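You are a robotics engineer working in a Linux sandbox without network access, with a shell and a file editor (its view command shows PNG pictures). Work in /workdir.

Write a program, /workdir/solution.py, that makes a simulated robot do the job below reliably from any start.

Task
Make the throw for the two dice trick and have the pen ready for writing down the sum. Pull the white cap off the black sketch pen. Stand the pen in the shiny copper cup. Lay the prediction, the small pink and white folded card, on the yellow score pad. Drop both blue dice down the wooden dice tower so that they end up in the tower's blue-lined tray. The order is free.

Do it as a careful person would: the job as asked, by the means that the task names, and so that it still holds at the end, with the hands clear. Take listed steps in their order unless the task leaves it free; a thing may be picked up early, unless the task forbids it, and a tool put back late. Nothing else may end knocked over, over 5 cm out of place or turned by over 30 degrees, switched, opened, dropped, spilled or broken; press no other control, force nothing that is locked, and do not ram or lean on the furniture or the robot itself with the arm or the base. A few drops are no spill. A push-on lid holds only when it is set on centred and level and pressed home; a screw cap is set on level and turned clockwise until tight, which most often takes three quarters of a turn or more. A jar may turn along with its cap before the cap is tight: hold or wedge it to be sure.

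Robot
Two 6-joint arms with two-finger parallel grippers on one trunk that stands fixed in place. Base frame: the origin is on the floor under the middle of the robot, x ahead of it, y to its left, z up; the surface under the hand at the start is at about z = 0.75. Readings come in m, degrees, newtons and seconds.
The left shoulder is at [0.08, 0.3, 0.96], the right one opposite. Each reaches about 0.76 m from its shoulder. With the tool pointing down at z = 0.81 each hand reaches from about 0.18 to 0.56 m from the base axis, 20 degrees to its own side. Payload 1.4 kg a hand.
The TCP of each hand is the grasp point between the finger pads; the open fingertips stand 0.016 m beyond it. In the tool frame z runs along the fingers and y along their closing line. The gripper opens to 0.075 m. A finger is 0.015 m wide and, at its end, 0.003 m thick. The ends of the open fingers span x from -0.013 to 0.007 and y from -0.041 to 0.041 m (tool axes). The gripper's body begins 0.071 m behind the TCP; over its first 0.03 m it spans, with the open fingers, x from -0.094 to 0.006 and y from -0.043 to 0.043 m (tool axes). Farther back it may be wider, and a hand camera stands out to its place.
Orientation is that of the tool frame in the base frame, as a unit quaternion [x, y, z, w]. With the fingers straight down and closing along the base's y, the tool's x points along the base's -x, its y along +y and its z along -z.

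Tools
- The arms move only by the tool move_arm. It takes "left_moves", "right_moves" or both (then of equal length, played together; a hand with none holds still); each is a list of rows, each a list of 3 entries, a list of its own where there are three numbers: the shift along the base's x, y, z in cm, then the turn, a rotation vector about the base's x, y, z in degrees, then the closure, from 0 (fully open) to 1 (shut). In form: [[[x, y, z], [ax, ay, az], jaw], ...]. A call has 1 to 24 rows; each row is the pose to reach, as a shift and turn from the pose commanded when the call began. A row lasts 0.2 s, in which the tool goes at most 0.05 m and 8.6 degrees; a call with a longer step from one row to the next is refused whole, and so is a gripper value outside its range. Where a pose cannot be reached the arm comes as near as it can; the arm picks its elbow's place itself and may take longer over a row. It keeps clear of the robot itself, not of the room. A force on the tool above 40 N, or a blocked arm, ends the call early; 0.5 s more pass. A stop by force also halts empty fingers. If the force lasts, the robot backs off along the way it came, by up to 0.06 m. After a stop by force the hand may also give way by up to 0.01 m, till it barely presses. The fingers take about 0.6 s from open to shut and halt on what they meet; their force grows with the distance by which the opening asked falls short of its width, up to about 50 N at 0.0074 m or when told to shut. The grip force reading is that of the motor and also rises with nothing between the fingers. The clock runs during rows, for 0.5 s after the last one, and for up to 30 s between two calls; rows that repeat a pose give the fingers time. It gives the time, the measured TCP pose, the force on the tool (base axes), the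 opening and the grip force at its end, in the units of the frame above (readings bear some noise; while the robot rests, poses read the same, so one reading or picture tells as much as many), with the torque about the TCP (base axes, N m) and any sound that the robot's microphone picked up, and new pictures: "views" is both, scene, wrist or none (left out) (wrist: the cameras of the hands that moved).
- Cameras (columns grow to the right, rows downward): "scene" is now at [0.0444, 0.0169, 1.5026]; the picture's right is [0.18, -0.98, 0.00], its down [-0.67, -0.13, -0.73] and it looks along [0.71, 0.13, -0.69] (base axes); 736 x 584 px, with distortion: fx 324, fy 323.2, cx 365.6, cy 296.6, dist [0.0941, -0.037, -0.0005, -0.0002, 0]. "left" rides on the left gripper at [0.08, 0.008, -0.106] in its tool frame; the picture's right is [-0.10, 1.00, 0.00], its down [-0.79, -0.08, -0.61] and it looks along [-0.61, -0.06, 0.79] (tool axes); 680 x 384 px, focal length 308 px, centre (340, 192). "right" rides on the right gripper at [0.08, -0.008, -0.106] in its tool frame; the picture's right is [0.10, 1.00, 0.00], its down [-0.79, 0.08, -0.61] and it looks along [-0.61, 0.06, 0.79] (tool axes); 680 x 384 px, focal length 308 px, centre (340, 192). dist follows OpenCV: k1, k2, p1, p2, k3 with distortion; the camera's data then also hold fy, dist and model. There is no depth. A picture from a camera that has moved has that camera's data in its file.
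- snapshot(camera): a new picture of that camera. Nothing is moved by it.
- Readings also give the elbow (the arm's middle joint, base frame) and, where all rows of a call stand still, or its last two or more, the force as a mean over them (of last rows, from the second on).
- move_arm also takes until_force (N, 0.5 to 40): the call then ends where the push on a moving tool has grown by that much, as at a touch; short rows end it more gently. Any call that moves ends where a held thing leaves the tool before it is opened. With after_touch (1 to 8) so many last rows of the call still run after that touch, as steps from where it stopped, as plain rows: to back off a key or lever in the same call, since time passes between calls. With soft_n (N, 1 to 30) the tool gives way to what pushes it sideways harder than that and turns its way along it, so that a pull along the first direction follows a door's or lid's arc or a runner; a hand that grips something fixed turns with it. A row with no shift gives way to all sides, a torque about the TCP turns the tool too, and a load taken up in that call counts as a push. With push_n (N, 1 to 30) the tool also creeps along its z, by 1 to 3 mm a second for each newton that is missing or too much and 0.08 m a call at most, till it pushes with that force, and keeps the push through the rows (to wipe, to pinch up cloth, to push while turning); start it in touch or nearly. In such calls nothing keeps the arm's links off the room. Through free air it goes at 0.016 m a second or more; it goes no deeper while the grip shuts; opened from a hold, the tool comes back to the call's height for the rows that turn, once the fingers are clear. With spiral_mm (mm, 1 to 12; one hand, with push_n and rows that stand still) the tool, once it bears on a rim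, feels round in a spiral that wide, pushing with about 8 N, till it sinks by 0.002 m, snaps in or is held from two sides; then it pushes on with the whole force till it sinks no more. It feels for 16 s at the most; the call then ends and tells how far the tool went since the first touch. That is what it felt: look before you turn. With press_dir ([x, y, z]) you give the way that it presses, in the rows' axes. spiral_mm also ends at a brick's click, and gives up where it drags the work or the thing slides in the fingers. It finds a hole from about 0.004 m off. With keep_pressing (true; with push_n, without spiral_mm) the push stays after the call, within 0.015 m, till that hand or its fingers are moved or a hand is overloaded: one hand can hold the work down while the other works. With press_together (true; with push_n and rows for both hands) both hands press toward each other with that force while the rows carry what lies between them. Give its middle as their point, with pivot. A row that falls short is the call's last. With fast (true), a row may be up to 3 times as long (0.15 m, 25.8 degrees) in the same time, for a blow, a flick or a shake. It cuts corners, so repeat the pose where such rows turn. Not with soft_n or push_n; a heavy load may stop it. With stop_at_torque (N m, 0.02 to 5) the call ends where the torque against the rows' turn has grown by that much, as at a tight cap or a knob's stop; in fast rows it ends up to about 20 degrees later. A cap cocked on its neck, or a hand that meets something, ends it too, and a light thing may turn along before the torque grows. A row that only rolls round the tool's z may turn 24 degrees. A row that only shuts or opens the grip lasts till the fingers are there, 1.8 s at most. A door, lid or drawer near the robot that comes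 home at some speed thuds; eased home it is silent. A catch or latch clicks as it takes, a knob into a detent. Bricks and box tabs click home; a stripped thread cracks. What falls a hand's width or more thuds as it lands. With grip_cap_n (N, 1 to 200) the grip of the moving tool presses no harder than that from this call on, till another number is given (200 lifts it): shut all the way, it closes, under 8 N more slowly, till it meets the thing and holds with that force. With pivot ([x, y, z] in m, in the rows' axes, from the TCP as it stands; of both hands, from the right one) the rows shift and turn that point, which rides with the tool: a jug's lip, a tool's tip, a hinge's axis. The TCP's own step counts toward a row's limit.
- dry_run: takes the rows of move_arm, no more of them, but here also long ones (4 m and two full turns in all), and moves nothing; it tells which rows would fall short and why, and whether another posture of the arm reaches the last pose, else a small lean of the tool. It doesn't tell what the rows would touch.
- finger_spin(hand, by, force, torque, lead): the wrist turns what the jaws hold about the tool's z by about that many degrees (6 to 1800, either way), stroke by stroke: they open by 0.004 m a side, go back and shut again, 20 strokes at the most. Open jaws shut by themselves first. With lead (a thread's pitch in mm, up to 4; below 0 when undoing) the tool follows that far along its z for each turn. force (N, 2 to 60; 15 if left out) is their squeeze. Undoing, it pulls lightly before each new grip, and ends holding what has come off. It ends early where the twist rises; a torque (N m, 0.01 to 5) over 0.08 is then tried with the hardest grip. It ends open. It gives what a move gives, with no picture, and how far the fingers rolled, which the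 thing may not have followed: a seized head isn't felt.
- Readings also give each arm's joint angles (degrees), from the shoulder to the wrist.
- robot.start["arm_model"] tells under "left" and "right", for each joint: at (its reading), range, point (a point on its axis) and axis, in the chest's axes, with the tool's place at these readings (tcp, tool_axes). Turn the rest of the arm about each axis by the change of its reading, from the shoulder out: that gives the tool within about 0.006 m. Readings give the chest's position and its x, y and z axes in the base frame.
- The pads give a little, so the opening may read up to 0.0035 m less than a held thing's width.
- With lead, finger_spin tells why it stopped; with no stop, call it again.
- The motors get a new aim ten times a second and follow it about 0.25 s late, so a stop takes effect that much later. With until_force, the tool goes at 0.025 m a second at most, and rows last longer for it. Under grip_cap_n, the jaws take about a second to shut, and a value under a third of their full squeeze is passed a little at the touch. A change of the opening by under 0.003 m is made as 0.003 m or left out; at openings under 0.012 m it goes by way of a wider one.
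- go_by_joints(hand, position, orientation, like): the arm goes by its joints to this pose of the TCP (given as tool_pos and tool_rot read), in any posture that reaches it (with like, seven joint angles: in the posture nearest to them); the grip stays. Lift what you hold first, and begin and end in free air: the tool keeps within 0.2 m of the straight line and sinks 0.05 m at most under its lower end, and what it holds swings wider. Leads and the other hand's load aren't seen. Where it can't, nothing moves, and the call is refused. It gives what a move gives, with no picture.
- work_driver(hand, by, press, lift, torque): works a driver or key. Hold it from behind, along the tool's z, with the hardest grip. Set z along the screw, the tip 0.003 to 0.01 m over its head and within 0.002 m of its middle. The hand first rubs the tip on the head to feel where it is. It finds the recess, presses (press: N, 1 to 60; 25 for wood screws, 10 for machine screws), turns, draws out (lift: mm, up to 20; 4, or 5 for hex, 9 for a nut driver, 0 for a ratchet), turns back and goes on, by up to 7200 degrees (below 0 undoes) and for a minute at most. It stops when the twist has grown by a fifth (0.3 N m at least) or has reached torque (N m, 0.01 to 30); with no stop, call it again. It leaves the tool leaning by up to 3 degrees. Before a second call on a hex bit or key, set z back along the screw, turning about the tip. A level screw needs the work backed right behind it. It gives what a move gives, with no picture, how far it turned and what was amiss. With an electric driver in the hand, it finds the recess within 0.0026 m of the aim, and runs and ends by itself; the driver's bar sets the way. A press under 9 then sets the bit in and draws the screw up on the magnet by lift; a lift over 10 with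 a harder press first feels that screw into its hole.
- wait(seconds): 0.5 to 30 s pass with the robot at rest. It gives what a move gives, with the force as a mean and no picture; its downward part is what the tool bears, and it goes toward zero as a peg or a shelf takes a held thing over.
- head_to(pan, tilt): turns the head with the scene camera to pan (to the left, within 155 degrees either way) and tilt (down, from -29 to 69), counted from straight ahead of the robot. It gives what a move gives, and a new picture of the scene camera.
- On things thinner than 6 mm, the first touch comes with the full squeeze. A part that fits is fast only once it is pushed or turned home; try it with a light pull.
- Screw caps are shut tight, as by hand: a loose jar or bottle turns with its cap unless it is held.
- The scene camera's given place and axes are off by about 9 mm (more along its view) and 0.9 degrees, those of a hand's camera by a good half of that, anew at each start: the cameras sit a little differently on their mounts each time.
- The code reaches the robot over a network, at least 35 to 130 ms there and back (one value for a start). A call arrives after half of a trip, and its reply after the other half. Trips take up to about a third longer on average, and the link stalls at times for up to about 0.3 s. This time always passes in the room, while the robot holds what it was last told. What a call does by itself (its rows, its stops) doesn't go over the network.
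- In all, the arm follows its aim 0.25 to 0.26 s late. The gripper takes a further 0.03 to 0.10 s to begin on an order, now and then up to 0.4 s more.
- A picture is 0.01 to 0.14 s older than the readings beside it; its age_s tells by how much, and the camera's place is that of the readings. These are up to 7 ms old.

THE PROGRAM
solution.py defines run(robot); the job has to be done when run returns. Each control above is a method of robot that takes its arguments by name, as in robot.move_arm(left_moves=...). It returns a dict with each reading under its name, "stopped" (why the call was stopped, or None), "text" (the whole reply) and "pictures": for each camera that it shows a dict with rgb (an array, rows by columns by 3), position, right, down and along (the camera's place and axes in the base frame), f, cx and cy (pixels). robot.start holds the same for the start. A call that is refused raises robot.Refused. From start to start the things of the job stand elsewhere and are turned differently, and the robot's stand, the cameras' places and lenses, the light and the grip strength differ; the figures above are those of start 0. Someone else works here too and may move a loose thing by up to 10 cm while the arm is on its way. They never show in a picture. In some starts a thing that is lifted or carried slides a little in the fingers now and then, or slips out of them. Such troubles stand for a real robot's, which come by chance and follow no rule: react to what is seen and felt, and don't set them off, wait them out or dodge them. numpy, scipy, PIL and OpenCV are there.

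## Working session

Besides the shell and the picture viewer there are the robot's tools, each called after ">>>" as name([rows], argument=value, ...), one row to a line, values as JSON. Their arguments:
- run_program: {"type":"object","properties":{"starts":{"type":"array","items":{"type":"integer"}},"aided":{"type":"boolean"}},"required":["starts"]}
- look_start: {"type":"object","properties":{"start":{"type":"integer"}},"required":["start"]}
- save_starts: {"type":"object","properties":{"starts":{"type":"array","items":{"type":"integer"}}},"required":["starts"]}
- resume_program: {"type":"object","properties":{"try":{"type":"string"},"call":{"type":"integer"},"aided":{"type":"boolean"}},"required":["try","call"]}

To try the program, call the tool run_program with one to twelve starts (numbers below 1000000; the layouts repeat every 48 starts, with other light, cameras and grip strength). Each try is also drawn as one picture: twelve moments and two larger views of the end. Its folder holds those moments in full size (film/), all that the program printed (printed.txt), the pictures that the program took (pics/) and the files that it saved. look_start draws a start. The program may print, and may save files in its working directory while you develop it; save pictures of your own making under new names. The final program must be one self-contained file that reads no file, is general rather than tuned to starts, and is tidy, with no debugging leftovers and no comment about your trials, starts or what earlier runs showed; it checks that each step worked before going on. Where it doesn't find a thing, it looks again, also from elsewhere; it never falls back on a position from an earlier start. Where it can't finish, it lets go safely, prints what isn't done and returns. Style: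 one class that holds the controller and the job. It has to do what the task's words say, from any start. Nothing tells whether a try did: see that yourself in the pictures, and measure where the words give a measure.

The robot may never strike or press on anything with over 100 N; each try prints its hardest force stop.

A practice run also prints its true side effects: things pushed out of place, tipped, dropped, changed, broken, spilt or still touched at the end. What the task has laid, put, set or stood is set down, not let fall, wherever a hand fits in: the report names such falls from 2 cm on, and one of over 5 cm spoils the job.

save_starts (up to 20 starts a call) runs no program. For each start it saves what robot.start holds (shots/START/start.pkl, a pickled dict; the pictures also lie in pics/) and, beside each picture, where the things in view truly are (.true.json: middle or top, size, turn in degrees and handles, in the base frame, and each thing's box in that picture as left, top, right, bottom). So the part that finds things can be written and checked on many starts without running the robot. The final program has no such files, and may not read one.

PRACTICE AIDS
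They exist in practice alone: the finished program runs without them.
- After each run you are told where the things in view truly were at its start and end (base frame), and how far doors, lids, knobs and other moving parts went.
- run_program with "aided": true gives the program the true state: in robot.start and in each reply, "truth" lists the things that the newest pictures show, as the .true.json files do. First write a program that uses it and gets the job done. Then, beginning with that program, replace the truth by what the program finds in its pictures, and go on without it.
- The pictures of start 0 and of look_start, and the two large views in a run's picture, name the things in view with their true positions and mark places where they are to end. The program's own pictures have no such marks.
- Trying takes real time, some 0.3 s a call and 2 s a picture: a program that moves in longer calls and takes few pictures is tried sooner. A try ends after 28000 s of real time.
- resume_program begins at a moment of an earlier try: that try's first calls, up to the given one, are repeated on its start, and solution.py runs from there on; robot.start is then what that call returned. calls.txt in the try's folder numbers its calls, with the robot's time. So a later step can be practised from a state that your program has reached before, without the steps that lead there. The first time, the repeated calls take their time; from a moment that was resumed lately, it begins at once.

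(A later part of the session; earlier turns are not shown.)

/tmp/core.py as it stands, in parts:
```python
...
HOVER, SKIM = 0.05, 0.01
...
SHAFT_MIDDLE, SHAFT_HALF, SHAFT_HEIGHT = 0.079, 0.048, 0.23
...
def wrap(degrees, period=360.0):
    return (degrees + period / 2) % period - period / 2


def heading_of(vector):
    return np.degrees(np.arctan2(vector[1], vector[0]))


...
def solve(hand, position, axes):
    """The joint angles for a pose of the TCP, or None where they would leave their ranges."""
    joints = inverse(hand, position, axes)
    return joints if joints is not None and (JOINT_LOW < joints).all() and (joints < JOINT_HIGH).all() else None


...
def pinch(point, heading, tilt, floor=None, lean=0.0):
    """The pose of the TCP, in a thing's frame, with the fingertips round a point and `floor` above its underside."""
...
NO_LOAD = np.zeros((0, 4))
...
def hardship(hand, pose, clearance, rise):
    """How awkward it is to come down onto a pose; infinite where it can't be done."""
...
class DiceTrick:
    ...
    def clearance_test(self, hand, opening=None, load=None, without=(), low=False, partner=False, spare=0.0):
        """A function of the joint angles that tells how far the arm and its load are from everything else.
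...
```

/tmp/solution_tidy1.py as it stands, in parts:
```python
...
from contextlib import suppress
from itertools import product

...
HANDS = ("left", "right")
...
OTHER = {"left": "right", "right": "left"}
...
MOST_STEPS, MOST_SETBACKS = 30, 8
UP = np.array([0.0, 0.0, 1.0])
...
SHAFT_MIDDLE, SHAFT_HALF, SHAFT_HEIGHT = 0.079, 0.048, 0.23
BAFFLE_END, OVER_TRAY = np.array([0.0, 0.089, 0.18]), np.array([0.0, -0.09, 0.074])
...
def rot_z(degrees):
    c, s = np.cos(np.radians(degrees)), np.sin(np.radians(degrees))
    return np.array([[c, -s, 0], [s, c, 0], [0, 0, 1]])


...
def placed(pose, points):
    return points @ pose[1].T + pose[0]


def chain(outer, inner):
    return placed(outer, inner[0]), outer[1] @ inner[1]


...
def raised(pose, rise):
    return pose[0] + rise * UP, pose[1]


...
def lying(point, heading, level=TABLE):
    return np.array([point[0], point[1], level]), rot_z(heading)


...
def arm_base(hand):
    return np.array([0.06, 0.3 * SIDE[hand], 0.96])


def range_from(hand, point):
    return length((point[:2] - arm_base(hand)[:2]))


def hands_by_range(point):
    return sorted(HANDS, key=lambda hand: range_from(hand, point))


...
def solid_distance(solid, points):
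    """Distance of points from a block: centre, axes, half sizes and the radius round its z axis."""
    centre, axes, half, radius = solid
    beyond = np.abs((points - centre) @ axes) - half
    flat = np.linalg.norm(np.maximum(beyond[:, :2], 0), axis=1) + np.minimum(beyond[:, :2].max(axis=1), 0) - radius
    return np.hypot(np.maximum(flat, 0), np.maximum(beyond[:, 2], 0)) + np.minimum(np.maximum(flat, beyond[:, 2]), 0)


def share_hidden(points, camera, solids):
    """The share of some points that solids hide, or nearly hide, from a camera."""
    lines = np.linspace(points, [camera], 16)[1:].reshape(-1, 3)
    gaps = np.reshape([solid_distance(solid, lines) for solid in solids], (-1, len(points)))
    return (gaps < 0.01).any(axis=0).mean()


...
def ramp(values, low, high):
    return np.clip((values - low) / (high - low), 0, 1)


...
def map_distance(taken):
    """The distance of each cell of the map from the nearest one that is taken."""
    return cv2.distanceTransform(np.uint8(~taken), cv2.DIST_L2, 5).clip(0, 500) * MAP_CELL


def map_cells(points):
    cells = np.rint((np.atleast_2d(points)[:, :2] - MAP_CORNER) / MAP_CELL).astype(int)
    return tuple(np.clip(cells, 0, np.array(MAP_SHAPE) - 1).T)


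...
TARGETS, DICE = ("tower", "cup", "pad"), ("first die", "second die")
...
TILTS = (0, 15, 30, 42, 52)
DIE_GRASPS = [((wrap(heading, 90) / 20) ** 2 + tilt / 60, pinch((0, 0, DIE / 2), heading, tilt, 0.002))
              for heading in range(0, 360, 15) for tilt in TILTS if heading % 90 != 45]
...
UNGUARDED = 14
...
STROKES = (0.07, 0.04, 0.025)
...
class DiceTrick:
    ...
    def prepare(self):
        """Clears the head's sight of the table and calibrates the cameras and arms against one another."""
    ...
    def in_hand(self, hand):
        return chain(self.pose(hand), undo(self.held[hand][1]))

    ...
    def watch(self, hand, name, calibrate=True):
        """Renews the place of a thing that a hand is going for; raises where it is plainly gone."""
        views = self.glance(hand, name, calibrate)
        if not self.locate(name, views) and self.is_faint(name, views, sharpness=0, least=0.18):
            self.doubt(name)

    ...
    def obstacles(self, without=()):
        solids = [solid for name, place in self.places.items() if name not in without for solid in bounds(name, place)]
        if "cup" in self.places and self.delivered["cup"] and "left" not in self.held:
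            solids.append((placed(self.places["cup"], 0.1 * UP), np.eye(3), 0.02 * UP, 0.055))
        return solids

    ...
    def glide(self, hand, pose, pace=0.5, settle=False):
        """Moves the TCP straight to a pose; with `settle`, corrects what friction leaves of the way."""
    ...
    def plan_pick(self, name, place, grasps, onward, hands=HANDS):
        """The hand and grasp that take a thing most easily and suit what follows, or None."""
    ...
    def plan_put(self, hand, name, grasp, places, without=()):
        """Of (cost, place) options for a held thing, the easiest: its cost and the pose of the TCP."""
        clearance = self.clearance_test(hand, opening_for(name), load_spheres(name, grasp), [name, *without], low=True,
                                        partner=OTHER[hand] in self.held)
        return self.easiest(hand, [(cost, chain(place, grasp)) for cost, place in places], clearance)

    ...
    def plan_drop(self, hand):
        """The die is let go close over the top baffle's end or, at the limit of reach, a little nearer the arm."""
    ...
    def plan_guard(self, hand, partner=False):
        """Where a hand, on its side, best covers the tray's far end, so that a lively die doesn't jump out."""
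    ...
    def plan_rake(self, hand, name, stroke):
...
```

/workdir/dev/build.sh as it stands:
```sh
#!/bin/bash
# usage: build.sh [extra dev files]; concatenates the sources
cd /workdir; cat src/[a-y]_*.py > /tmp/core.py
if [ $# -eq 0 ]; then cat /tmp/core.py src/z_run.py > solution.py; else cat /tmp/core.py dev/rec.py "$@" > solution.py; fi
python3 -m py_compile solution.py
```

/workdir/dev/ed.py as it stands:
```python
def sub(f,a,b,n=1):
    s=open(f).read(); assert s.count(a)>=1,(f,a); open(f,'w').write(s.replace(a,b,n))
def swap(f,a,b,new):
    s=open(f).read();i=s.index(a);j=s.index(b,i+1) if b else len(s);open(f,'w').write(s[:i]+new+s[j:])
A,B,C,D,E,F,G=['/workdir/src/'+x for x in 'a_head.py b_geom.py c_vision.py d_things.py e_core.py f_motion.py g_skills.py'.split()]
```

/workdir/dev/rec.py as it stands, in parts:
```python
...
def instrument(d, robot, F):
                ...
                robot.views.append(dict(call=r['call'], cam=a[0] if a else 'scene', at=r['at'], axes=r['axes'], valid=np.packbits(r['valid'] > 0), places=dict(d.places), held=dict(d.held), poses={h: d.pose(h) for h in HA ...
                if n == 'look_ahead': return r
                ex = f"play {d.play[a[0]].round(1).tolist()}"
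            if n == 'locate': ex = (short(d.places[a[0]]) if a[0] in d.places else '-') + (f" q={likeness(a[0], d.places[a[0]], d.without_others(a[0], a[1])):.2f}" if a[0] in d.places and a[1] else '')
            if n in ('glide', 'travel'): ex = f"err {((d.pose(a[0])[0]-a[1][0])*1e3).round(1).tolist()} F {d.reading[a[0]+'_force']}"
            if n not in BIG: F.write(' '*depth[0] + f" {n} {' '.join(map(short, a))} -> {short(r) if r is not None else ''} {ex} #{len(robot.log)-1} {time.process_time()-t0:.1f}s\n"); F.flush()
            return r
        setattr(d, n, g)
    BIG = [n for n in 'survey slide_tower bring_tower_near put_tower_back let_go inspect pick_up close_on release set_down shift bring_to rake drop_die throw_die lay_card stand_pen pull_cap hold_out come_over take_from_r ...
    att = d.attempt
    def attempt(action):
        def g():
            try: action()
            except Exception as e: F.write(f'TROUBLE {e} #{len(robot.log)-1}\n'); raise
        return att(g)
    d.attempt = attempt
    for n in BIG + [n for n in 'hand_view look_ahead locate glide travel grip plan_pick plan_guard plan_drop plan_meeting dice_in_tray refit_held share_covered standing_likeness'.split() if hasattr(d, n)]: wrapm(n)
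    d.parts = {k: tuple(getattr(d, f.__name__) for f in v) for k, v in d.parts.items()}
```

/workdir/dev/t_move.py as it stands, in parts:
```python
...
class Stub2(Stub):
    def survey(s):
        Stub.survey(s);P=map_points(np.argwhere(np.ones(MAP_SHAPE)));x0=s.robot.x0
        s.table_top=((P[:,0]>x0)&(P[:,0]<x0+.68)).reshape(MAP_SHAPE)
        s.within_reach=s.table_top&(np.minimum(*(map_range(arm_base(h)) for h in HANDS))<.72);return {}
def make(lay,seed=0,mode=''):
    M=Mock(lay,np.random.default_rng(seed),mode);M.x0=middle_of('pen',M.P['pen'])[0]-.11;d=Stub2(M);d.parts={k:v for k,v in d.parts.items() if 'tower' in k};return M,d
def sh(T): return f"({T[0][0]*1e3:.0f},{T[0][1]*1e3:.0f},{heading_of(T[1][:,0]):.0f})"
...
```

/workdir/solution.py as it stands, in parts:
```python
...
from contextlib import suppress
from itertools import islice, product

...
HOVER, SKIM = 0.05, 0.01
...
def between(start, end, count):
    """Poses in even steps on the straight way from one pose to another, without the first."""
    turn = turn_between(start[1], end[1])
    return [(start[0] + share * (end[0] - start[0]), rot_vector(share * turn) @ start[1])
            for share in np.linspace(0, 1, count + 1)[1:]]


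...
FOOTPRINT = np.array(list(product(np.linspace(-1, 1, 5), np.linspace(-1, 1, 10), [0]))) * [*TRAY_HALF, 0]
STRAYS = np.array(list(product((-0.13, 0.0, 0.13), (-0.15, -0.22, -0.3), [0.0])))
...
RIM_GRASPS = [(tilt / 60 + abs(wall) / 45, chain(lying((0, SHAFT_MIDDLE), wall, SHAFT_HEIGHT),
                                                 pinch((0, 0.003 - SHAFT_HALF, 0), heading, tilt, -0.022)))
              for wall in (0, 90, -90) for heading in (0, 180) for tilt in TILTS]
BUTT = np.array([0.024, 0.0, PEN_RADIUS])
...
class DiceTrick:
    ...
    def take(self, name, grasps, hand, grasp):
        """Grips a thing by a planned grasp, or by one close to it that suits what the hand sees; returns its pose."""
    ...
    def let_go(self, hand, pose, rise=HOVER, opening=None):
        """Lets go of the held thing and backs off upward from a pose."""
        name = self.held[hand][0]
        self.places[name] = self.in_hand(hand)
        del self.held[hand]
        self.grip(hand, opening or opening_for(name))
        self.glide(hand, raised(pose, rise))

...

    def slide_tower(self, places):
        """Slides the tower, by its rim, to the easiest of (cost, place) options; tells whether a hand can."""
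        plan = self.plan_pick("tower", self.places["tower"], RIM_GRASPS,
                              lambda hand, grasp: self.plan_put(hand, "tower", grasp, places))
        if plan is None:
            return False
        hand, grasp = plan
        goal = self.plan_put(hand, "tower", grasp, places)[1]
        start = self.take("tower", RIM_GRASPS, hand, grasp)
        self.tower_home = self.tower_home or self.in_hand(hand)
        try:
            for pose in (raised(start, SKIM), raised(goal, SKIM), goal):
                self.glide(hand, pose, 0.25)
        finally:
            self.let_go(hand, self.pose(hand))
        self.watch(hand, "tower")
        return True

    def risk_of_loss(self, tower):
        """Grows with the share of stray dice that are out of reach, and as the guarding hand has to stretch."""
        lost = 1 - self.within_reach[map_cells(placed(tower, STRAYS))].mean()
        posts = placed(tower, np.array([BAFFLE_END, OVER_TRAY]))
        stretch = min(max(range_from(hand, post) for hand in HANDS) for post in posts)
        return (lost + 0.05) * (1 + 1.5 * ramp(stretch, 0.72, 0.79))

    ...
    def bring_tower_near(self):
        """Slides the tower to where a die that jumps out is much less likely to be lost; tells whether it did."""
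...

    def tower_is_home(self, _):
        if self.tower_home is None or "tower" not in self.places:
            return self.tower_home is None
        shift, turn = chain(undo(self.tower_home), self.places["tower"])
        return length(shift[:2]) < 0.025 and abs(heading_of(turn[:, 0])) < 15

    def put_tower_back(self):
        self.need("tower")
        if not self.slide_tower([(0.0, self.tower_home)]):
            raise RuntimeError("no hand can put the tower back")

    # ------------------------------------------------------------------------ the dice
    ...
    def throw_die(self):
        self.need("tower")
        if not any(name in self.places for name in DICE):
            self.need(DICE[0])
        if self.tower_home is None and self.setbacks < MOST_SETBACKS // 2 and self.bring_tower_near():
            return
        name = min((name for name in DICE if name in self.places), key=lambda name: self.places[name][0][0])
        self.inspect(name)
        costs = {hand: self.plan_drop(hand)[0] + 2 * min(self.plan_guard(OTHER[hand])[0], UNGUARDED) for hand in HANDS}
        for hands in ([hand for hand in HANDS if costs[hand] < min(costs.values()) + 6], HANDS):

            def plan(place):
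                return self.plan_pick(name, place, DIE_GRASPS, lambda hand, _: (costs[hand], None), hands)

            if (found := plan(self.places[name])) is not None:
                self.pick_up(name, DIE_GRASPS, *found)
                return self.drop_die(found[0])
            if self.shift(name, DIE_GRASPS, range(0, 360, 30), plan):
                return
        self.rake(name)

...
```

>>> run_program(starts=[24001,24023,24038,24031], aided=true)

```text
start 24001: the program ran to its end; ended at 316 s after 141 calls; force stops 0; side effects: none; picture: runs/053_start24001/film.png
truly, at the start (base frame, m): black sketch pen middle [0.395, 0.044, 0.755], turned -85.0 degrees; copper cup top [0.523, 0.268, 0.754], turned 41.0 degrees; folded card middle [0.425, 0.218, 0.75], turned -178.0 degrees; score pad middle [0.648, 0.022, 0.754], turned -123.0 degrees; blue die middle [0.395, -0.07, 0.759], turned 75.0 degrees; dice tower middle [0.677, -0.336, 0.865], turned 23.0 degrees; blue die middle [0.715, -0.148, 0.759], turned -17.0 degrees; folded card leaf middle [0.425, 0.225, 0.764], turned to 0.3 degrees (shut -50.0, open 120.0); conjuring cup middle [0.523, 0.268, 0.79], turned 41.0 degrees; pen cap middle [0.39, 0.101, 0.755], turned -85.0 degrees; dice drawer middle [0.479, 0.5, 0.643], slid to 0.0 (shut 0.0, open 0.3); white die middle [0.585, 0.595, 0.758], turned -40.0 degrees; white die middle [0.55, 0.65, 0.758], turned -78.0 degrees; dice tray middle [0.395, 0.685, 0.769], turned -88.0 degrees; white die middle [0.615, 0.65, 0.758], turned -110.0 degrees
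truly, at the end (base frame, m): black sketch pen middle [0.395, 0.044, 0.755], turned -85.0 degrees; copper cup top [0.523, 0.268, 0.754], turned 41.0 degrees; folded card middle [0.425, 0.218, 0.75], turned -178.0 degrees; score pad middle [0.648, 0.022, 0.754], turned -123.0 degrees; blue die middle [0.395, -0.07, 0.759], turned 75.0 degrees; dice tower middle [0.664, -0.334, 0.865], turned 20.0 degrees; blue die middle [0.715, -0.148, 0.759], turned -17.0 degrees; dice tray middle [0.395, 0.685, 0.769], turned -88.0 degrees; paper drawer middle [0.479, -0.6, 0.643], slid to 0.0 (shut 0.0, open 0.3); white die middle [0.55, 0.65, 0.758], turned -78.0 degrees; dice drawer middle [0.479, 0.5, 0.643], slid to 0.0 (shut 0.0, open 0.3)
truly, parts that move: folded card leaf turns from -50 (shut) to 120 (open) degrees: 0.3 at the start, 0.3 to 0.3 on the way, 0.3 at the end; dice drawer slides from 0 (shut) to 300 (open) mm: 0 at the start, 0 to 0 on the way, 0 at the end; paper drawer slides from 0 (shut) to 300 (open) mm: 0 at the start, 0 to 0 on the way, 0 at the end; card box tongue turns from 0 (shut) to 95 (open) degrees: -7 at the start, -7 to -7 on the way, -7 at the end; card box right tab turns from 90 (shut) to 95 (open) degrees: 80 at the start, 80 to 80 on the way, 80 at the end; card box flap turns from 0 (shut) to 90 (open) degrees: 37 at the start, 37 to 37 on the way, 37 at the end

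start 24023: the program ran to its end; ended at 318 s after 142 calls; force stops 0; side effects: none; picture: runs/053_start24023/film.png
truly, at the start (base frame, m): black sketch pen middle [0.445, 0.094, 0.755], turned -85.0 degrees; folded card middle [0.56, 0.214, 0.75], turned -59.0 degrees; score pad middle [0.727, 0.138, 0.754], turned -64.0 degrees; blue die middle [0.523, 0.093, 0.759], turned 160.0 degrees; dice tower middle [0.712, -0.231, 0.865], turned 103.0 degrees; blue die middle [0.674, -0.043, 0.759], turned -135.0 degrees; conjuring cup middle [0.429, 0.264, 0.79], turned 3.0 degrees; pen cap middle [0.44, 0.151, 0.755], turned -85.0 degrees; folded card leaf middle [0.553, 0.211, 0.764], turned to 0.3 degrees (shut -50.0, open 120.0); paper drawer middle [0.529, -0.55, 0.643], slid to 0.0 (shut 0.0, open 0.3); dice drawer middle [0.529, 0.55, 0.643], slid to 0.0 (shut 0.0, open 0.3); white die middle [0.635, 0.645, 0.758], turned -40.0 degrees
truly, at the end (base frame, m): black sketch pen middle [0.445, 0.094, 0.755], turned -85.0 degrees; folded card middle [0.56, 0.214, 0.75], turned -59.0 degrees; score pad middle [0.727, 0.138, 0.754], turned -64.0 degrees; blue die middle [0.523, 0.093, 0.759], turned 160.0 degrees; dice tower middle [0.696, -0.222, 0.865], turned 107.0 degrees; blue die middle [0.674, -0.043, 0.759], turned -135.0 degrees; dice tray middle [0.445, 0.735, 0.769], turned -88.0 degrees; conjuring cup middle [0.429, 0.264, 0.79], turned 3.0 degrees
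truly, parts that move: folded card leaf turns from -50 (shut) to 120 (open) degrees: 0.3 at the start, 0.3 to 0.3 on the way, 0.3 at the end; paper drawer slides from 0 (shut) to 300 (open) mm: 0 at the start, 0 to 0 on the way, 0 at the end; dice drawer slides from 0 (shut) to 300 (open) mm: 0 at the start, 0 to 0 on the way, 0 at the end; card box tongue turns from 0 (shut) to 95 (open) degrees: -7 at the start, -7 to -7 on the way, -7 at the end

start 24038: the program ran to its end; ended at 290 s after 134 calls; force stops 0; side effects: none; picture: runs/053_start24038/film.png
truly, at the start (base frame, m): black sketch pen middle [0.395, 0.044, 0.755], turned -85.0 degrees; copper cup top [0.457, 0.301, 0.754], turned 172.0 degrees; folded card middle [0.445, 0.164, 0.75], turned -114.0 degrees; score pad middle [0.559, 0.046, 0.754], turned -8.0 degrees; blue die middle [0.439, -0.026, 0.759], turned -73.0 degrees; dice tower middle [0.653, -0.367, 0.865], turned 165.0 degrees; blue die middle [0.658, -0.109, 0.759], turned 166.0 degrees; conjuring cup middle [0.457, 0.301, 0.79], turned 172.0 degrees; folded card leaf middle [0.438, 0.167, 0.764], turned to 0.3 degrees (shut -50.0, open 120.0); pen cap middle [0.39, 0.101, 0.755], turned -85.0 degrees; dice drawer middle [0.479, 0.5, 0.643], slid to 0.0 (shut 0.0, open 0.3); white die middle [0.585, 0.595, 0.758], turned -40.0 degrees; dice tray middle [0.395, 0.685, 0.769], turned -88.0 degrees; white die middle [0.615, 0.65, 0.758], turned -110.0 degrees
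truly, at the end (base frame, m): black sketch pen middle [0.395, 0.044, 0.755], turned -85.0 degrees; copper cup top [0.457, 0.301, 0.754], turned 172.0 degrees; folded card middle [0.445, 0.164, 0.75], turned -114.0 degrees; score pad middle [0.559, 0.046, 0.754], turned -8.0 degrees; blue die middle [0.439, -0.026, 0.759], turned -73.0 degrees; dice tower middle [0.653, -0.345, 0.865], turned 167.0 degrees; blue die middle [0.658, -0.109, 0.759], turned 166.0 degrees; dice tray middle [0.395, 0.685, 0.769], turned -88.0 degrees; conjuring cup middle [0.457, 0.301, 0.79], turned 172.0 degrees; white die middle [0.55, 0.65, 0.758], turned -78.0 degrees; dice drawer middle [0.479, 0.5, 0.643], slid to 0.0 (shut 0.0, open 0.3); paper drawer middle [0.479, -0.6, 0.643], slid to 0.0 (shut 0.0, open 0.3)
truly, parts that move: folded card leaf turns from -50 (shut) to 120 (open) degrees: 0.3 at the start, 0.3 to 0.3 on the way, 0.3 at the end; dice drawer slides from 0 (shut) to 300 (open) mm: 0 at the start, 0 to 0 on the way, 0 at the end; card box tongue turns from 0 (shut) to 95 (open) degrees: -7 at the start, -7 to -7 on the way, -7 at the end; card box right tab turns from 90 (shut) to 95 (open) degrees: 80 at the start, 80 to 80 on the way, 80 at the end; card box flap turns from 0 (shut) to 90 (open) degrees: 37 at the start, 37 to 37 on the way, 37 at the end; paper drawer slides from 0 (shut) to 300 (open) mm: 0 at the start, 0 to 0 on the way, 0 at the end

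start 24031: the program ran to its end; ended at 323 s after 141 calls; force stops 0; side effects: none; picture: runs/053_start24031/film.png
truly, at the start (base frame, m): black sketch pen middle [0.395, 0.044, 0.755], turned -85.0 degrees; folded card middle [0.502, 0.285, 0.75], turned 42.0 degrees; score pad middle [0.595, 0.157, 0.754], turned -85.0 degrees; blue die middle [0.519, -0.141, 0.759], turned -136.0 degrees; dice tower middle [0.641, -0.325, 0.865], turned 69.0 degrees; blue die middle [0.662, -0.037, 0.759], turned -177.0 degrees; conjuring cup middle [0.416, 0.213, 0.79], turned 168.0 degrees; folded card leaf middle [0.507, 0.279, 0.764], turned to 0.3 degrees (shut -50.0, open 120.0); pen cap middle [0.39, 0.101, 0.755], turned -85.0 degrees; dice drawer middle [0.479, 0.5, 0.643], slid to 0.0 (shut 0.0, open 0.3); white die middle [0.585, 0.595, 0.758], turned -40.0 degrees; dice tray middle [0.395, 0.685, 0.769], turned -88.0 degrees; white die middle [0.615, 0.65, 0.758], turned -110.0 degrees
truly, at the end (base frame, m): black sketch pen middle [0.395, 0.044, 0.755], turned -85.0 degrees; folded card middle [0.502, 0.285, 0.75], turned 42.0 degrees; score pad middle [0.595, 0.157, 0.754], turned -85.0 degrees; blue die middle [0.519, -0.141, 0.759], turned -136.0 degrees; dice tower middle [0.635, -0.331, 0.865], turned 72.0 degrees; blue die middle [0.662, -0.037, 0.759], turned -177.0 degrees; dice tray middle [0.395, 0.685, 0.769], turned -88.0 degrees; white die middle [0.55, 0.65, 0.758], turned -78.0 degrees; dice drawer middle [0.479, 0.5, 0.643], slid to 0.0 (shut 0.0, open 0.3)
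truly, parts that move: folded card leaf turns from -50 (shut) to 120 (open) degrees: 0.3 at the start, 0.3 to 0.3 on the way, 0.3 at the end; dice drawer slides from 0 (shut) to 300 (open) mm: 0 at the start, 0 to 0 on the way, 0 at the end; card box tongue turns from 0 (shut) to 95 (open) degrees: -7 at the start, -7 to -7 on the way, -7 at the end; paper drawer slides from 0 (shut) to 300 (open) mm: 0 at the start, 0 to 0 on the way, 0 at the end
```

```bash
cd /workdir; cp /tmp/solution_tidy1.py solution.py; for s in 24001 24023 24038 24031; do echo == $s; grep -h "TRUE\|TROUBLE\|plan_pick tower" runs/053_start$s/dev.txt | head -22 | sed "s/'centre': //; s/'yaw': //; s/'tilt': /tilt /" | grep -v "TRUE before" | cut -c1-150; done; awk '/> slide_tower/{n++} n==1' runs/053_start24038/dev.txt | grep -v TRUE | cut -c1-170 | head -32
```

```text
== 24001
TRUE start [{[0.677, -0.336, 0.865], 23.0, tilt 0}] w 0.0749 F [0.6, -1.8, 1.9]
   plan_pick tower [661, -339, 750]h22 [30]  -> [right,[-7, 34, 222]h0t52]  #17 0.0s
TRUE after [{[0.673, -0.336, 0.866], 22.0, tilt 1}] w 0.0059 F [-7.3, 0.5, 0.0]
TRUE after [{[0.527, -0.192, 0.867], -9.0, tilt 1}] w 0.0059 F [4.1, -0.5, -3.1]
TRUE after [{[0.527, -0.192, 0.865], -9.0, tilt 1}] w 0.0059 F [3.9, 1.2, 2.2]
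TRUE near [{[0.526, -0.191, 0.865], -9.0, tilt 0}] w 0.0399 F [0.8, -0.3, -0.6]
   plan_pick tower [512, -194, 750]h-9 [30]  -> [right,[-7, 34, 222]h0t52]  #49 0.0s
TRUE after [{[0.52, -0.192, 0.866], -9.0, tilt 1}] w 0.0059 F [-0.7, -1.1, -5.0]
TRUE after [{[0.664, -0.334, 0.867], 22.0, tilt 2}] w 0.0059 F [-7.2, 2.1, -3.7]
TRUE after [{[0.67, -0.334, 0.865], 22.0, tilt 0}] w 0.0059 F [0.4, 0.3, 2.2]
TRUE back True [{[0.669, -0.335, 0.865], 22.0, tilt 0}] w 0.0399 F [1.0, -2.5, 1.9]
   plan_pick tower [653, -337, 750]h20 [30]  -> [right,[-7, 34, 222]h0t52]  #79 0.0s
TRUE after [{[0.661, -0.336, 0.867], 20.0, tilt 1}] w 0.0059 F [-4.0, 0.6, -4.3]
TRUE after [{[0.516, -0.193, 0.867], 4.0, tilt 1}] w 0.0059 F [5.0, 1.0, -1.0]
== 24023
TRUE start [{[0.712, -0.231, 0.865], 103.0, tilt 0}] w 0.0751 F [1.2, -3.0, 0.3]
   plan_pick tower [701, -232, 750]h106 [30]  -> [right,[45, 85, 224]h-90t42]  #16 0.0s
TRUE after [{[0.708, -0.229, 0.868], 104.0, tilt 1}] w 0.0059 F [-6.9, -1.0, -5.0]
TRUE after [{[0.5, -0.255, 0.867], 120.0, tilt 1}] w 0.0059 F [3.6, 1.1, -0.7]
TRUE after [{[0.5, -0.255, 0.866], 121.0, tilt 0}] w 0.0059 F [0.7, 1.5, 1.2]
TRUE near [{[0.5, -0.254, 0.865], 121.0, tilt 0}] w 0.04 F [-0.3, 0.7, 0.6]
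   plan_pick tower [489, -255, 750]h121 [30]  -> [right,[45, 85, 224]h-90t42]  #48 0.1s
TRUE after [{[0.494, -0.252, 0.868], 121.0, tilt 1}] w 0.0056 F [-2.9, 0.1, -6.8]
TRUE after [{[0.701, -0.229, 0.867], 105.0, tilt 1}] w 0.0056 F [-7.2, -1.3, -3.8]
TRUE after [{[0.705, -0.229, 0.865], 105.0, tilt 0}] w 0.0056 F [2.1, -1.1, 4.2]
TRUE back True [{[0.705, -0.229, 0.865], 105.0, tilt 0}] w 0.0396 F [1.7, -3.1, 1.3]
   plan_pick tower [693, -230, 750]h106 [30]  -> [right,[45, 85, 224]h-90t42]  #78 0.0s
TRUE after [{[0.696, -0.228, 0.869], 106.0, tilt 1}] w 0.0056 F [-0.1, 0.5, -3.4]
TRUE after [{[0.522, -0.255, 0.867], 136.0, tilt 1}] w 0.0056 F [1.4, 0.4, -3.2]
== 24038
TRUE start [{[0.653, -0.367, 0.865], 165.0, tilt 0}] w 0.075 F [2.4, -4.2, 1.3]
   plan_pick tower [642, -363, 750]h167 [30]  -> [right,[7, 34, 222]h-180t52]  #16 0.0s
TRUE after [{[0.648, -0.364, 0.866], 165.0, tilt 1}] w 0.0058 F [-0.3, -0.7, -3.2]
TRUE after [{[0.595, -0.313, 0.866], 179.0, tilt 1}] w 0.0058 F [4.3, -1.0, -2.0]
TRUE after [{[0.594, -0.313, 0.865], 179.0, tilt 0}] w 0.0058 F [4.2, -1.5, 1.5]
TRUE near [{[0.594, -0.313, 0.865], 179.0, tilt 0}] w 0.0398 F [1.5, -3.3, 1.1]
   plan_pick tower [583, -312, 750]h-179 [30]  -> [right,[7, 34, 222]h-180t52]  #45 0.0s
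TRUE after [{[0.59, -0.311, 0.866], 180.0, tilt 1}] w 0.0058 F [-1.6, -0.6, -4.7]
TRUE after [{[0.646, -0.352, 0.869], 167.0, tilt 2}] w 0.0058 F [-5.8, 2.4, -1.8]
TRUE after [{[0.653, -0.358, 0.866], 166.0, tilt 1}] w 0.0058 F [1.6, 1.1, 3.6]
TRUE back True [{[0.652, -0.357, 0.865], 166.0, tilt 0}] w 0.0398 F [0.3, 1.0, -1.2]
   plan_pick tower [641, -354, 750]h168 [30]  -> [right,[7, 34, 222]h-180t52]  #74 0.0s
TRUE after [{[0.645, -0.353, 0.866], 166.0, tilt 1}] w 0.0058 F [-3.7, 0.5, -3.7]
TRUE after [{[0.591, -0.302, 0.866], -179.0, tilt 1}] w 0.0058 F [3.7, -1.1, -1.9]
== 24031
TRUE start [{[0.641, -0.325, 0.865], 69.0, tilt 0}] w 0.0751 F [1.1, -2.1, 2.1]
   plan_pick tower [639, -314, 750]h73 [30]  -> [right,[-45, 83, 224]h-90t30]  #17 0.1s
TRUE after [{[0.632, -0.324, 0.868], 70.0, tilt 1}] w 0.0058 F [-3.7, 0.8, -6.0]
TRUE after [{[0.422, -0.23, 0.868], 42.0, tilt 2}] w 0.0058 F [3.2, 1.2, -2.4]
TRUE after [{[0.423, -0.231, 0.866], 42.0, tilt 1}] w 0.0058 F [2.1, 1.4, 1.5]
TRUE near [{[0.422, -0.232, 0.865], 42.0, tilt 0}] w 0.0398 F [0.2, 1.7, 0.1]
   plan_pick tower [420, -226, 750]h41 [30]  -> [right,[-45, 83, 224]h-90t30]  #49 0.1s
TRUE after [{[0.417, -0.235, 0.866], 42.0, tilt 1}] w 0.0058 F [-2.8, -3.5, -4.6]
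TRUE after [{[0.638, -0.327, 0.866], 70.0, tilt 1}] w 0.0058 F [-3.1, 0.4, -2.7]
TRUE after [{[0.638, -0.328, 0.865], 70.0, tilt 0}] w 0.0058 F [6.3, -0.3, 4.9]
TRUE back True [{[0.638, -0.328, 0.865], 70.0, tilt 0}] w 0.0398 F [0.5, -2.0, 1.3]
   plan_pick tower [640, -316, 750]h74 [30]  -> [right,[-45, 83, 224]h-90t30]  #80 0.1s
TRUE after [{[0.636, -0.329, 0.867], 72.0, tilt 1}] w 0.0058 F [-5.8, -0.1, -5.2]
TRUE after [{[0.435, -0.239, 0.866], 44.0, tilt 0}] w 0.0058 F [3.7, -0.4, -0.4]
  > slide_tower [8] #17
   plan_pick tower [642, -363, 750]h167 [30]  -> [right,[7, 34, 222]h-180t52]  #16 0.0s
   grip right 0.04 -> 0.04  #17 0.0s
   travel right [627, -395, 1022]h-14t52 ->  err [-2.3, 0.0, 0.7] F [-9.3, 0.4, -3.7] #18 0.2s
   hand_view right True -> view19 play [0.0, 0.0, 0.0, 0.0, 0.0, 0.0] #19 0.2s
   locate tower [view19,view20] -> True [640, -361, 750]h166 q=0.78 #20 3.1s
   glide right [625, -393, 1012]h-14t52 ->  err [-1.7, 0.2, -1.0] F [3.7, -0.7, 1.3] #21 0.0s
   glide right [625, -393, 987]h-14t52 ->  err [-0.8, 0.4, -1.2] F [-0.4, -0.9, 1.9] #22 0.0s
   hand_view right False -> view23 play [0.0, 0.0, 0.0, 0.0, 0.0, 0.0] #23 0.0s
   locate tower [view23,view24] -> True [641, -363, 750]h165 q=0.77 #24 4.3s
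   > close_on right tower [625, -393, 972]h-14t52 #25
    glide right [625, -393, 972]h-14t52 0.25 ->  err [-0.7, -0.1, -0.2] F [0.2, 0.5, 1.5] #25 0.0s
    grip right 0 -> 0.0058  #26 0.0s
   glide right [625, -393, 982]h-14t52 0.25 ->  err [-4.3, 1.1, -7.1] F [-0.3, -0.7, -3.2] #28 0.0s
   glide right [575, -338, 982]h2t52 0.25 ->  err [-0.8, -6.0, -7.4] F [4.3, -1.0, -2.0] #32 0.0s
   glide right [575, -338, 972]h2t52 0.25 ->  err [-3.0, -5.5, 1.1] F [4.2, -1.5, 1.5] #36 0.0s
   > let_go right [572, -343, 973]h0t52 #39
    grip right 0.04 -> 0.0398  #39 0.0s
    glide right [572, -343, 1023]h0t52 ->  err [0.7, 2.8, -1.3] F [-0.7, 1.0, -2.6] #40 0.0s
   hand_view right True -> view41 play [0.0, 0.0, 0.0, 0.0, 0.0, 0.0] #41 0.3s
   locate tower [view41,view42] -> True [580, -307, 750]h180 q=0.78 #42 3.8s
 > survey  #43
  locate tower [view44] -> True [583, -312, 750]h-179 q=0.77 #44 3.6s
  locate cup [view44] -> True [433, 299, 750]h0 q=0.81 #44 0.2s
  locate pad [view44] -> True [544, 40, 750]h-6 q=0.87 #44 0.6s
  locate first die [view44] -> True [424, -24, 750]h20 q=0.83 #44 0.6s
  locate second die [view44] -> True [643, -106, 750]h64 q=0.79 #44 0.7s
  locate pen [view44] -> True [384, -17, 750]h95 q=0.63 #44 2.0s
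  locate card [view44] -> True [429, 166, 750]h-113 q=0.84 #44 1.0s
 > put_tower_back  #46
  > need tower #46
```

```bash
cd /workdir; cat > dev/t_move2.py <<'E'
import sys
A4=sys.argv[1:];sys.argv=['x','[]'];exec(open('/workdir/dev/t_move.py').read().split("if __name__=='__main__':\n  for lay")[0])
ESC=[(-85,-349),(-18,-220),(59,-318),(131,-123),(103,-277),(152,-142),(-151,-208),(27,-255),(-82,-104),(75,-60),(-20,-160),(-110,-180)]
def rate(d,M):
    keep=dict(d.places);T=d.places['tower'];bad=[]
    for n in DICE: d.places.pop(n,None)
    c={h:(d.plan_drop(h)[0],d.plan_guard(OTHER[h])[0]) for h in HANDS};h=min(c,key=lambda h:c[h][0]+2*min(c[h][1],UNGUARDED))
    for i,e in enumerate(ESC):
      for k in (1,-1):
        p=placed(T,np.array([k*e[0],e[1],0])/1e3);n=DICE[0];d.places[n]=lying(p,37*i+11*k)
        if p[0]<M.x0: bad.append('e');continue
        if any(solid_distance(so,p[None]+.005*UP)[0]<.011 for so in d.obstacles([n])): continue
        if d.plan_pick(n,d.places[n],DIE_GRASPS[::2],lambda *_:(0.,None)): continue
        if any(d.plan_rake(hh,n,st)[1] is not None for hh in hands_by_range(p) if range_from(hh,p)<.76 for st in (.04,)): bad.append('');continue
        bad.append('f' if min(range_from(hh,p) for hh in HANDS)>.735 else 'b')
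    d.places=keep;g=np.interp(min(c[h][1],20),[2,10,14],[.4,.65,1]);f=len(''.join(bad))/24
    return f"{h[0]}{c[h][0]:.0f}/{c[h][1]:.0f} {dict(Counter(bad))} fail {2*.22*g*(f+.02):.3f}"
if __name__=='__main__':
  for lay in eval(A4[0]):
    M,d=make(lay);d.prepare();d.survey();T0=M.P['tower'];r0=rate(d,M) if len(A4)>1 else '';t0=time.process_time()
    moved=d.bring_tower_near();t1=time.process_time();d.survey()
    print(lay,sh(T0),f"r{d.risk_of_loss(T0):.2f}",r0,*(['->',sh(M.P['tower']),rate(d,M)] if moved else ['stays']),dict(M.hits) or '',f'{t1-t0:.0f}s',flush=True)
E
dev/build.sh; cp /tmp/solution_tidy1.py solution.py; (python3 dev/t_move2.py "[44,1,23,38,21,31,32,41,11,39]" 1 > /tmp/a.txt 2>&1 &  python3 dev/t_move2.py "[12,29,40,8,2,42,25,33,6,10,9]" 1 > /tmp/b.txt 2>&1; wait); cat /tmp/a.txt /tmp/b.txt; python3 - <<'E'
import sys
sys.argv=['x','[]'];exec(open('/workdir/dev/t_move.py').read().split("if __name__=='__main__':\n  for lay")[0])
for s in (44,29,32): M,d=make(s);print(s,{k:sh(v) for k,v in M.P.items() if 'die' in k or k=='tower'})
E
```

```text
44 (638,-314,126) r1.79 r2/inf {'f': 14, '': 3, 'b': 4} fail 0.339 stays  41s
1 (677,-336,23) r1.51 r3/inf {'f': 12, '': 4, 'b': 2} fail 0.265 -> (527,-334,8) l8/2 {'': 4, 'b': 2} fail 0.018  14s
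23 (712,-231,103) r2.61 r2/inf {'f': 22, 'b': 2} fail 0.449 -> (501,-233,133) r2/2 {'f': 3, '': 5, 'b': 6} fail 0.070  3s
38 (653,-367,165) r0.96 r2/inf {'f': 7, '': 3, 'b': 2} fail 0.174 -> (562,-307,-180) r2/4 {'b': 3, '': 4} fail 0.030  3s
21 (667,-310,169) r1.24 r2/inf {'f': 7, '': 4, 'b': 2} fail 0.174 -> (636,-312,-161) r2/8 {'': 1, 'b': 2} fail 0.026  2s
31 (641,-325,69) r2.03 r2/inf {'f': 16, '': 3, 'b': 3} fail 0.357 -> (460,-325,84) l7/11 {'f': 2, 'b': 9, '': 1} fail 0.152  2s
32 (691,-302,-10) r0.96 r4/inf {'': 6, 'f': 3, 'b': 2} fail 0.100 stays  2s
41 (631,-338,46) r1.45 r3/inf {'f': 14, '': 2, 'b': 4} fail 0.339 -> (512,-335,16) l7/2 {'': 2, 'b': 3} fail 0.026  3s
11 (543,-385,133) r0.68 r2/inf {'f': 4, '': 3, 'b': 5} fail 0.174 -> (482,-325,148) r2/5 {'': 3, 'b': 2} fail 0.022  3s
39 (690,-258,19) r1.19 l15/2 {'': 7, 'f': 9, 'b': 1} fail 0.077 -> (630,-255,-11) l11/2 {'': 3, 'b': 2} fail 0.018  8s
12 (467,-302,-60) r0.43 r1/5 {'e': 7} fail 0.068 -> (527,-303,-30) l8/3 {'': 1} fail 0.004 {'tower#2': 1} 4s
29 (691,-284,-17) r0.96 r5/inf {'': 5, 'b': 4, 'f': 2} fail 0.119 stays  2s
40 (503,-132,-104) r0.49 r1/2 {'e': 9} fail 0.070 -> (562,-191,-119) r2/2 {'e': 3, '': 1} fail 0.026  6s
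8 (672,-285,-179) r0.92 r3/11 {'b': 3, '': 4, 'f': 5} fail 0.108 -> (641,-255,-164) r2/5 {'': 5, 'b': 2} fail 0.023  3s
2 (617,-331,26) r0.88 l11/2 {'': 6, 'f': 6, 'b': 4} fail 0.077 -> (587,-298,-4) l10/2 {'': 3, 'b': 2} fail 0.018  3s
42 (575,-265,44) r0.38 l7/2 {'': 5, 'f': 4, 'b': 6} fail 0.078 -> (545,-262,14) l7/2 {'': 4, 'b': 2} fail 0.018  4s
25 (638,-293,6) r0.71 l12/2 {'f': 4, '': 4, 'b': 4} fail 0.062 -> (547,-292,6) l7/2 {'b': 3, '': 1} fail 0.026  3s
33 (603,-317,-56) r0.40 r3/inf {'e': 1, '': 1} fail 0.027 -> (602,-318,-41) r2/inf {'b': 1} fail 0.027  3s
6 (602,-287,19) r0.27 l8/2 {'f': 5, 'b': 4, '': 2} fail 0.070 -> (571,-285,4) l8/2 {'': 4, 'b': 2} fail 0.018  4s
10 (513,-266,-128) r0.16 r1/2 {'e': 3, '': 1} fail 0.026 stays  0s
9 (503,-290,-136) r0.16 r2/2 {'e': 1} fail 0.011 stays  0s
44 {'tower': '(638,-314,126)', 'a die': '(467,-111,75)', 'b die': '(721,-57,72)'}
29 {'tower': '(691,-284,-17)', 'a die': '(523,-151,-65)', 'b die': '(703,-82,173)'}
32 {'tower': '(691,-302,-10)', 'a die': '(559,-46,8)', 'b die': '(602,-85,-108)'}
```

```bash
cd /workdir; cat > /tmp/e2.py <<'E'
exec(open('/workdir/dev/ed.py').read())
sub(A,'from itertools import islice, product','from itertools import product')
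swap(G,'    def slide_tower(self, places):','    def tower_is_home','''    def plan_slide(self, place):
        return self.plan_pick("tower", self.places["tower"], RIM_GRASPS,
                              lambda hand, grasp: self.plan_put(hand, "tower", grasp, [(0.0, place)]))

    def slide_tower(self, place):
        """Takes the tower by its rim and slides it to a place, with most of its weight off the table."""
        if (plan := self.plan_slide(place)) is None:
            raise RuntimeError("no hand can slide the tower")
        hand, grasp = plan
        start, goal = self.take("tower", RIM_GRASPS, hand, grasp), chain(place, grasp)
        self.tower_home = self.tower_home or self.in_hand(hand)
        try:
            for pose in (raised(start, SKIM), raised(goal, SKIM), goal):
                self.glide(hand, pose, 0.25)
        finally:
            self.let_go(hand, self.pose(hand))
        self.watch(hand, "tower")

    def risk_of_loss(self, tower):
        """Grows with the share of stray dice that no hand could fetch, and as the guarding hand has to stretch."""
        posts, strays = placed(tower, np.array([BAFFLE_END, OVER_TRAY])), placed(tower, STRAYS)
        shaft = posts[0], np.eye(3), SHAFT_HEIGHT * UP, 1.5 * SHAFT_HALF
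        fetched = [any(range_from(hand, stray) < 0.72 and not share_hidden([stray], arm_base(hand), [shaft])
                       for hand in HANDS) for stray in strays[self.table_top[map_cells(strays)]]]
        stretch = min(max(range_from(hand, post) for hand in HANDS) for post in posts)
        return (1.05 - sum(fetched) / len(strays)) * (1 + 1.5 * ramp(stretch, 0.72, 0.79))

    def can_fetch(self, name):
        return (self.plan_pick(name, self.places[name], DIE_GRASPS, lambda *_: (0.0, None)) is not None or
                any(self.plan_rake(hand, name, STROKES[0])[1] is not None for hand in HANDS))

    def suits_tower(self, place):
        """Tells whether the tower can be slid to a place, and the dice can still be fetched with it there."""
        home = self.places["tower"]
        way = np.vstack([placed(step, FOOTPRINT) for step in between(home, place, 3)])
        gaps = [solid_distance(solid, way) for solid in self.obstacles(["tower"])]
        gaps.append(map_distance(self.clutter | ~self.table_top)[map_cells(way)])
        if np.min(gaps) < 0.025 or self.plan_slide(place) is None:
            return False
        self.places["tower"] = place
        suits = all(self.can_fetch(name) for name in DICE if name in self.places)
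        self.places["tower"] = home
        return suits

    def safer_place(self):
        """A place for the tower where a die that jumps out is much less likely to be lost, or None."""
        home = self.places["tower"]
        options, limit = [], self.risk_of_loss(home) - 0.15
        for x, y, turn in product(np.linspace(-0.21, 0.06, 10), np.linspace(-0.09, 0.15, 9), range(-45, 46, 15)):
            place, effort = (home[0] + [x, y, 0], rot_z(turn) @ home[1]), np.hypot(x, y) + abs(turn) / 600
            if effort < limit and (cost := effort + self.risk_of_loss(place)) < limit:
                options.append((cost, place))
        return next((place for _, place in sorted(options, key=first)[:150] if self.suits_tower(place)), None)

''')
sub(G,'''        if not self.slide_tower([(0.0, self.tower_home)]):
            raise RuntimeError("no hand can put the tower back")
''','''        self.slide_tower(self.tower_home)
''')
sub(G,'''        if self.tower_home is None and self.setbacks < MOST_SETBACKS // 2 and self.bring_tower_near():
            return
''','''        if self.tower_home is None and self.setbacks < MOST_SETBACKS // 2 and (place := self.safer_place()):
            return self.slide_tower(place)
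''')
E
python3 /tmp/e2.py; sed -i 's/moved=d.bring_tower_near();t1=time.process_time();/moved=d.safer_place();t1=time.process_time();moved and d.slide_tower(moved);/' dev/t_move2.py; sed -i 's/slide_tower bring_tower_near put_tower_back/slide_tower put_tower_back/; s/plan_pick plan_guard plan_drop/plan_pick safer_place plan_guard plan_drop/' dev/rec.py; dev/build.sh; cp /tmp/solution_tidy1.py solution.py; (python3 dev/t_move2.py "[44,1,23,38,21,31,32,41,11,39]" > /tmp/a.txt 2>&1 &  python3 dev/t_move2.py "[12,29,40,8,2,42,25,33,6,37,43]" > /tmp/b.txt 2>&1; wait); cat /tmp/a.txt /tmp/b.txt
```

```text
44 (638,-314,126) r1.79  -> (548,-317,171) r2/5 {'': 5, 'b': 2} fail 0.023  1s
1 (677,-336,23) r1.51  -> (527,-334,8) l8/2 {'': 4, 'b': 2} fail 0.018  4s
23 (712,-231,103) r2.61  -> (532,-265,148) r2/3 {'f': 1, '': 6, 'b': 4} fail 0.043  1s
38 (653,-367,165) r0.96  -> (652,-369,-165) r4/inf {'': 3, 'b': 2} fail 0.045  1s
21 (667,-310,169) r1.24  -> (606,-280,-176) r2/5 {'': 8, 'b': 2} fail 0.023  1s
31 (641,-325,69) r2.03  -> (492,-321,24) l7/2 {'': 4, 'b': 2} fail 0.018  1s
32 (691,-302,-10) r0.96  stays  3s
41 (631,-338,46) r1.45  -> (573,-304,1) l9/2 {'': 4, 'b': 2} fail 0.018  1s
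11 (543,-385,133) r0.68  -> (482,-325,148) r2/5 {'': 3, 'b': 2} fail 0.022  1s
39 (690,-258,19) r1.19  -> (630,-255,-11) l11/2 {'': 3, 'b': 2} fail 0.018  1s
12 (467,-302,-60) r0.43  -> (467,-335,-15) l7/3 {'b': 2} fail 0.019 {'tower#2': 1} 1s
29 (691,-284,-17) r0.96  stays  3s
40 (503,-132,-104) r0.49  -> (564,-128,-149) r2/2 {'': 3} fail 0.004  1s
8 (672,-285,-179) r0.92  -> (641,-255,-164) r2/5 {'': 5, 'b': 2} fail 0.023  1s
2 (617,-331,26) r0.88  -> (587,-298,-4) l10/2 {'': 3, 'b': 2} fail 0.018  1s
42 (575,-265,44) r0.38  -> (576,-261,-1) l8/2 {'b': 2, '': 1} fail 0.018  1s
25 (638,-293,6) r0.71  -> (547,-292,6) l7/2 {'b': 3, '': 1} fail 0.026  1s
33 (603,-317,-56) r0.40  -> (602,-318,-41) r2/inf {'b': 1} fail 0.027  1s
6 (602,-287,19) r0.27  -> (571,-285,4) l8/2 {'': 4, 'b': 2} fail 0.018  1s
37 (580,-285,11) r0.16  stays  0s
43 (659,-218,-164) r0.16  stays  0s
```

```bash
cd /workdir; cat > /tmp/t.py <<'E'
import sys
sys.argv=['x','[]'];exec(open('/workdir/dev/t_move.py').read().split("if __name__=='__main__':\n  for lay")[0])
for s in (29,32,1,39):
    M,d=make(s);d.prepare();d.survey();T=d.places['tower'];cl=d.clearance_test('right',.04,NO_LOAD,['tower'],low=True)
    for tilt in (52,56,60,64):
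      for wall in (0,90,-90):
        for hd in (0,180):
            g=chain(lying((0, SHAFT_MIDDLE), wall, SHAFT_HEIGHT),pinch((0, 0.003 - SHAFT_HALF, 0), hd, tilt, -0.022));p=chain(T,g)
            if abs(wrap(heading_of(p[1][:,2])))<70: print(s,tilt,wall,hd,round(heading_of(p[1][:,2])),round(range_from('right',p[0]),3),[solve('right',*raised(p,r)) is not None for r in(0,.03,.05)],round(hardship('right',p,cl,HOVER),1)) if wall==0 else 0
E
python3 /tmp/t.py
```

```text
29 52 0 0 -17 0.636 [True, False, False] inf
29 56 0 0 -17 0.636 [True, True, False] inf
29 60 0 0 -17 0.635 [True, True, True] 0.0
29 64 0 0 -17 0.635 [True, True, True] 0.0
32 52 0 0 -10 0.631 [True, True, False] inf
32 56 0 0 -10 0.63 [True, True, True] 0.1
32 60 0 0 -10 0.63 [True, True, True] 0.0
32 64 0 0 -10 0.629 [True, True, True] 0.0
1 52 0 0 23 0.597 [True, True, True] 0.0
1 56 0 0 23 0.597 [True, True, True] 0.0
1 60 0 0 23 0.596 [True, True, True] 0.0
1 64 0 0 23 0.596 [True, True, True] 0.0
39 52 0 0 19 0.616 [True, True, True] 0.4
39 56 0 0 19 0.616 [True, True, True] 0.0
39 60 0 0 19 0.615 [True, True, True] 0.0
39 64 0 0 19 0.615 [True, True, True] 0.0
```

```bash
cd /workdir; cat > /tmp/e3.py <<'E'
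exec(open('/workdir/dev/ed.py').read())
sub(D,'heading, tilt, -0.022)))','heading, tilt, -0.02)))')
sub(D,'for wall in (0, 90, -90) for heading in (0, 180) for tilt in TILTS]','for wall in (0, 90, -90) for heading in (0, 180) for tilt in (*TILTS, 60)]')
sub(G,'(1.05 - sum(fetched)','(1.1 - sum(fetched)')
sub(G,'self.risk_of_loss(home) - 0.15','self.risk_of_loss(home) - 0.25')
sub(G,'np.hypot(x, y) + abs(turn) / 600','0.6 * np.hypot(x, y) + abs(turn) / 800')
E
python3 /tmp/e3.py; dev/build.sh; awk 'length>120' src/*.py; cp /tmp/solution_tidy1.py solution.py; (python3 dev/t_move2.py "range(0,45,2)" > /tmp/a.txt 2>&1 &  python3 dev/t_move2.py "range(1,45,2)" > /tmp/b.txt 2>&1; wait); cat /tmp/a.txt /tmp/b.txt | sort -n | grep -v stays;  cat /tmp/a.txt /tmp/b.txt | sort -n | grep stays | awk '{printf "%s:%s ",$1,$3}'
```

```text
1 (677,-336,23) r1.64  -> (527,-334,8) l8/2 {'': 4, 'b': 2} fail 0.018  2s
2 (617,-331,26) r0.97  -> (527,-329,11) l8/2 {'': 3, 'b': 3} fail 0.026  1s
8 (672,-285,-179) r1.05  -> (581,-284,-179) r2/4 {'': 5, 'b': 2} fail 0.021  1s
11 (543,-385,133) r0.81  -> (482,-325,148) r2/5 {'': 3, 'b': 2} fail 0.022  1s
12 (467,-302,-60) r0.49  -> (467,-335,-15) l7/3 {'b': 2} fail 0.019 {'tower#2': 1} 1s
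14 (635,-225,-177) r0.43  -> (634,-225,-162) r2/2 {'': 6, 'b': 2} fail 0.018  1s
17 (543,-335,-30) r0.43  -> (512,-305,-15) l8/2 {'b': 2} fail 0.019  1s
21 (667,-310,169) r1.36  -> (576,-280,-176) r2/2 {'': 5, 'b': 2} fail 0.019  1s
23 (712,-231,103) r2.74  -> (532,-265,148) r2/3 {'f': 1, '': 6, 'b': 4} fail 0.043  1s
24 (577,-282,-42) r0.45  -> (546,-282,-27) l8/2 {'b': 1} fail 0.011  1s
25 (638,-293,6) r0.81  -> (547,-292,6) l7/2 {'b': 3, '': 1} fail 0.026  1s
29 (691,-284,-17) r1.08  -> (600,-253,-17) l9/2 {'b': 2, '': 1} fail 0.018  1s
31 (641,-325,69) r2.14  -> (492,-321,24) l7/2 {'': 4, 'b': 2} fail 0.018  1s
32 (691,-302,-10) r1.08  -> (570,-271,-10) l8/2 {'b': 2} fail 0.018  1s
33 (603,-317,-56) r0.53  -> (603,-254,-86) r2/4 {'e': 3, '': 1} fail 0.030  1s
38 (653,-367,165) r1.08  -> (562,-307,-180) r2/4 {'b': 3, '': 4} fail 0.030  1s
39 (690,-258,19) r1.29  -> (569,-256,4) l7/2 {'b': 2, '': 1} fail 0.018  1s
40 (503,-132,-104) r0.54  -> (564,-128,-149) r2/2 {'': 3} fail 0.004  1s
41 (631,-338,46) r1.55  -> (573,-274,1) l8/2 {'b': 2, '': 1} fail 0.018  1s
42 (575,-265,44) r0.43  -> (545,-262,14) l7/2 {'': 4, 'b': 2} fail 0.018  1s
44 (638,-314,126) r1.92  -> (548,-257,171) r2/2 {'b': 3, '': 6} fail 0.026  1s
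0:r0.21 3:r0.21 4:r0.12 5:r0.21 6:r0.32 7:r0.21 9:r0.21 10:r0.21 13:r0.24 15:r0.10 16:r0.10 18:r0.32 19:r0.10 20:r0.10 22:r0.10 26:r0.16 27:r0.21 28:r0.10 30:r0.20 34:r0.10 35:r0.13 36:r0.10 37:r0.21 43:r0.21 
```

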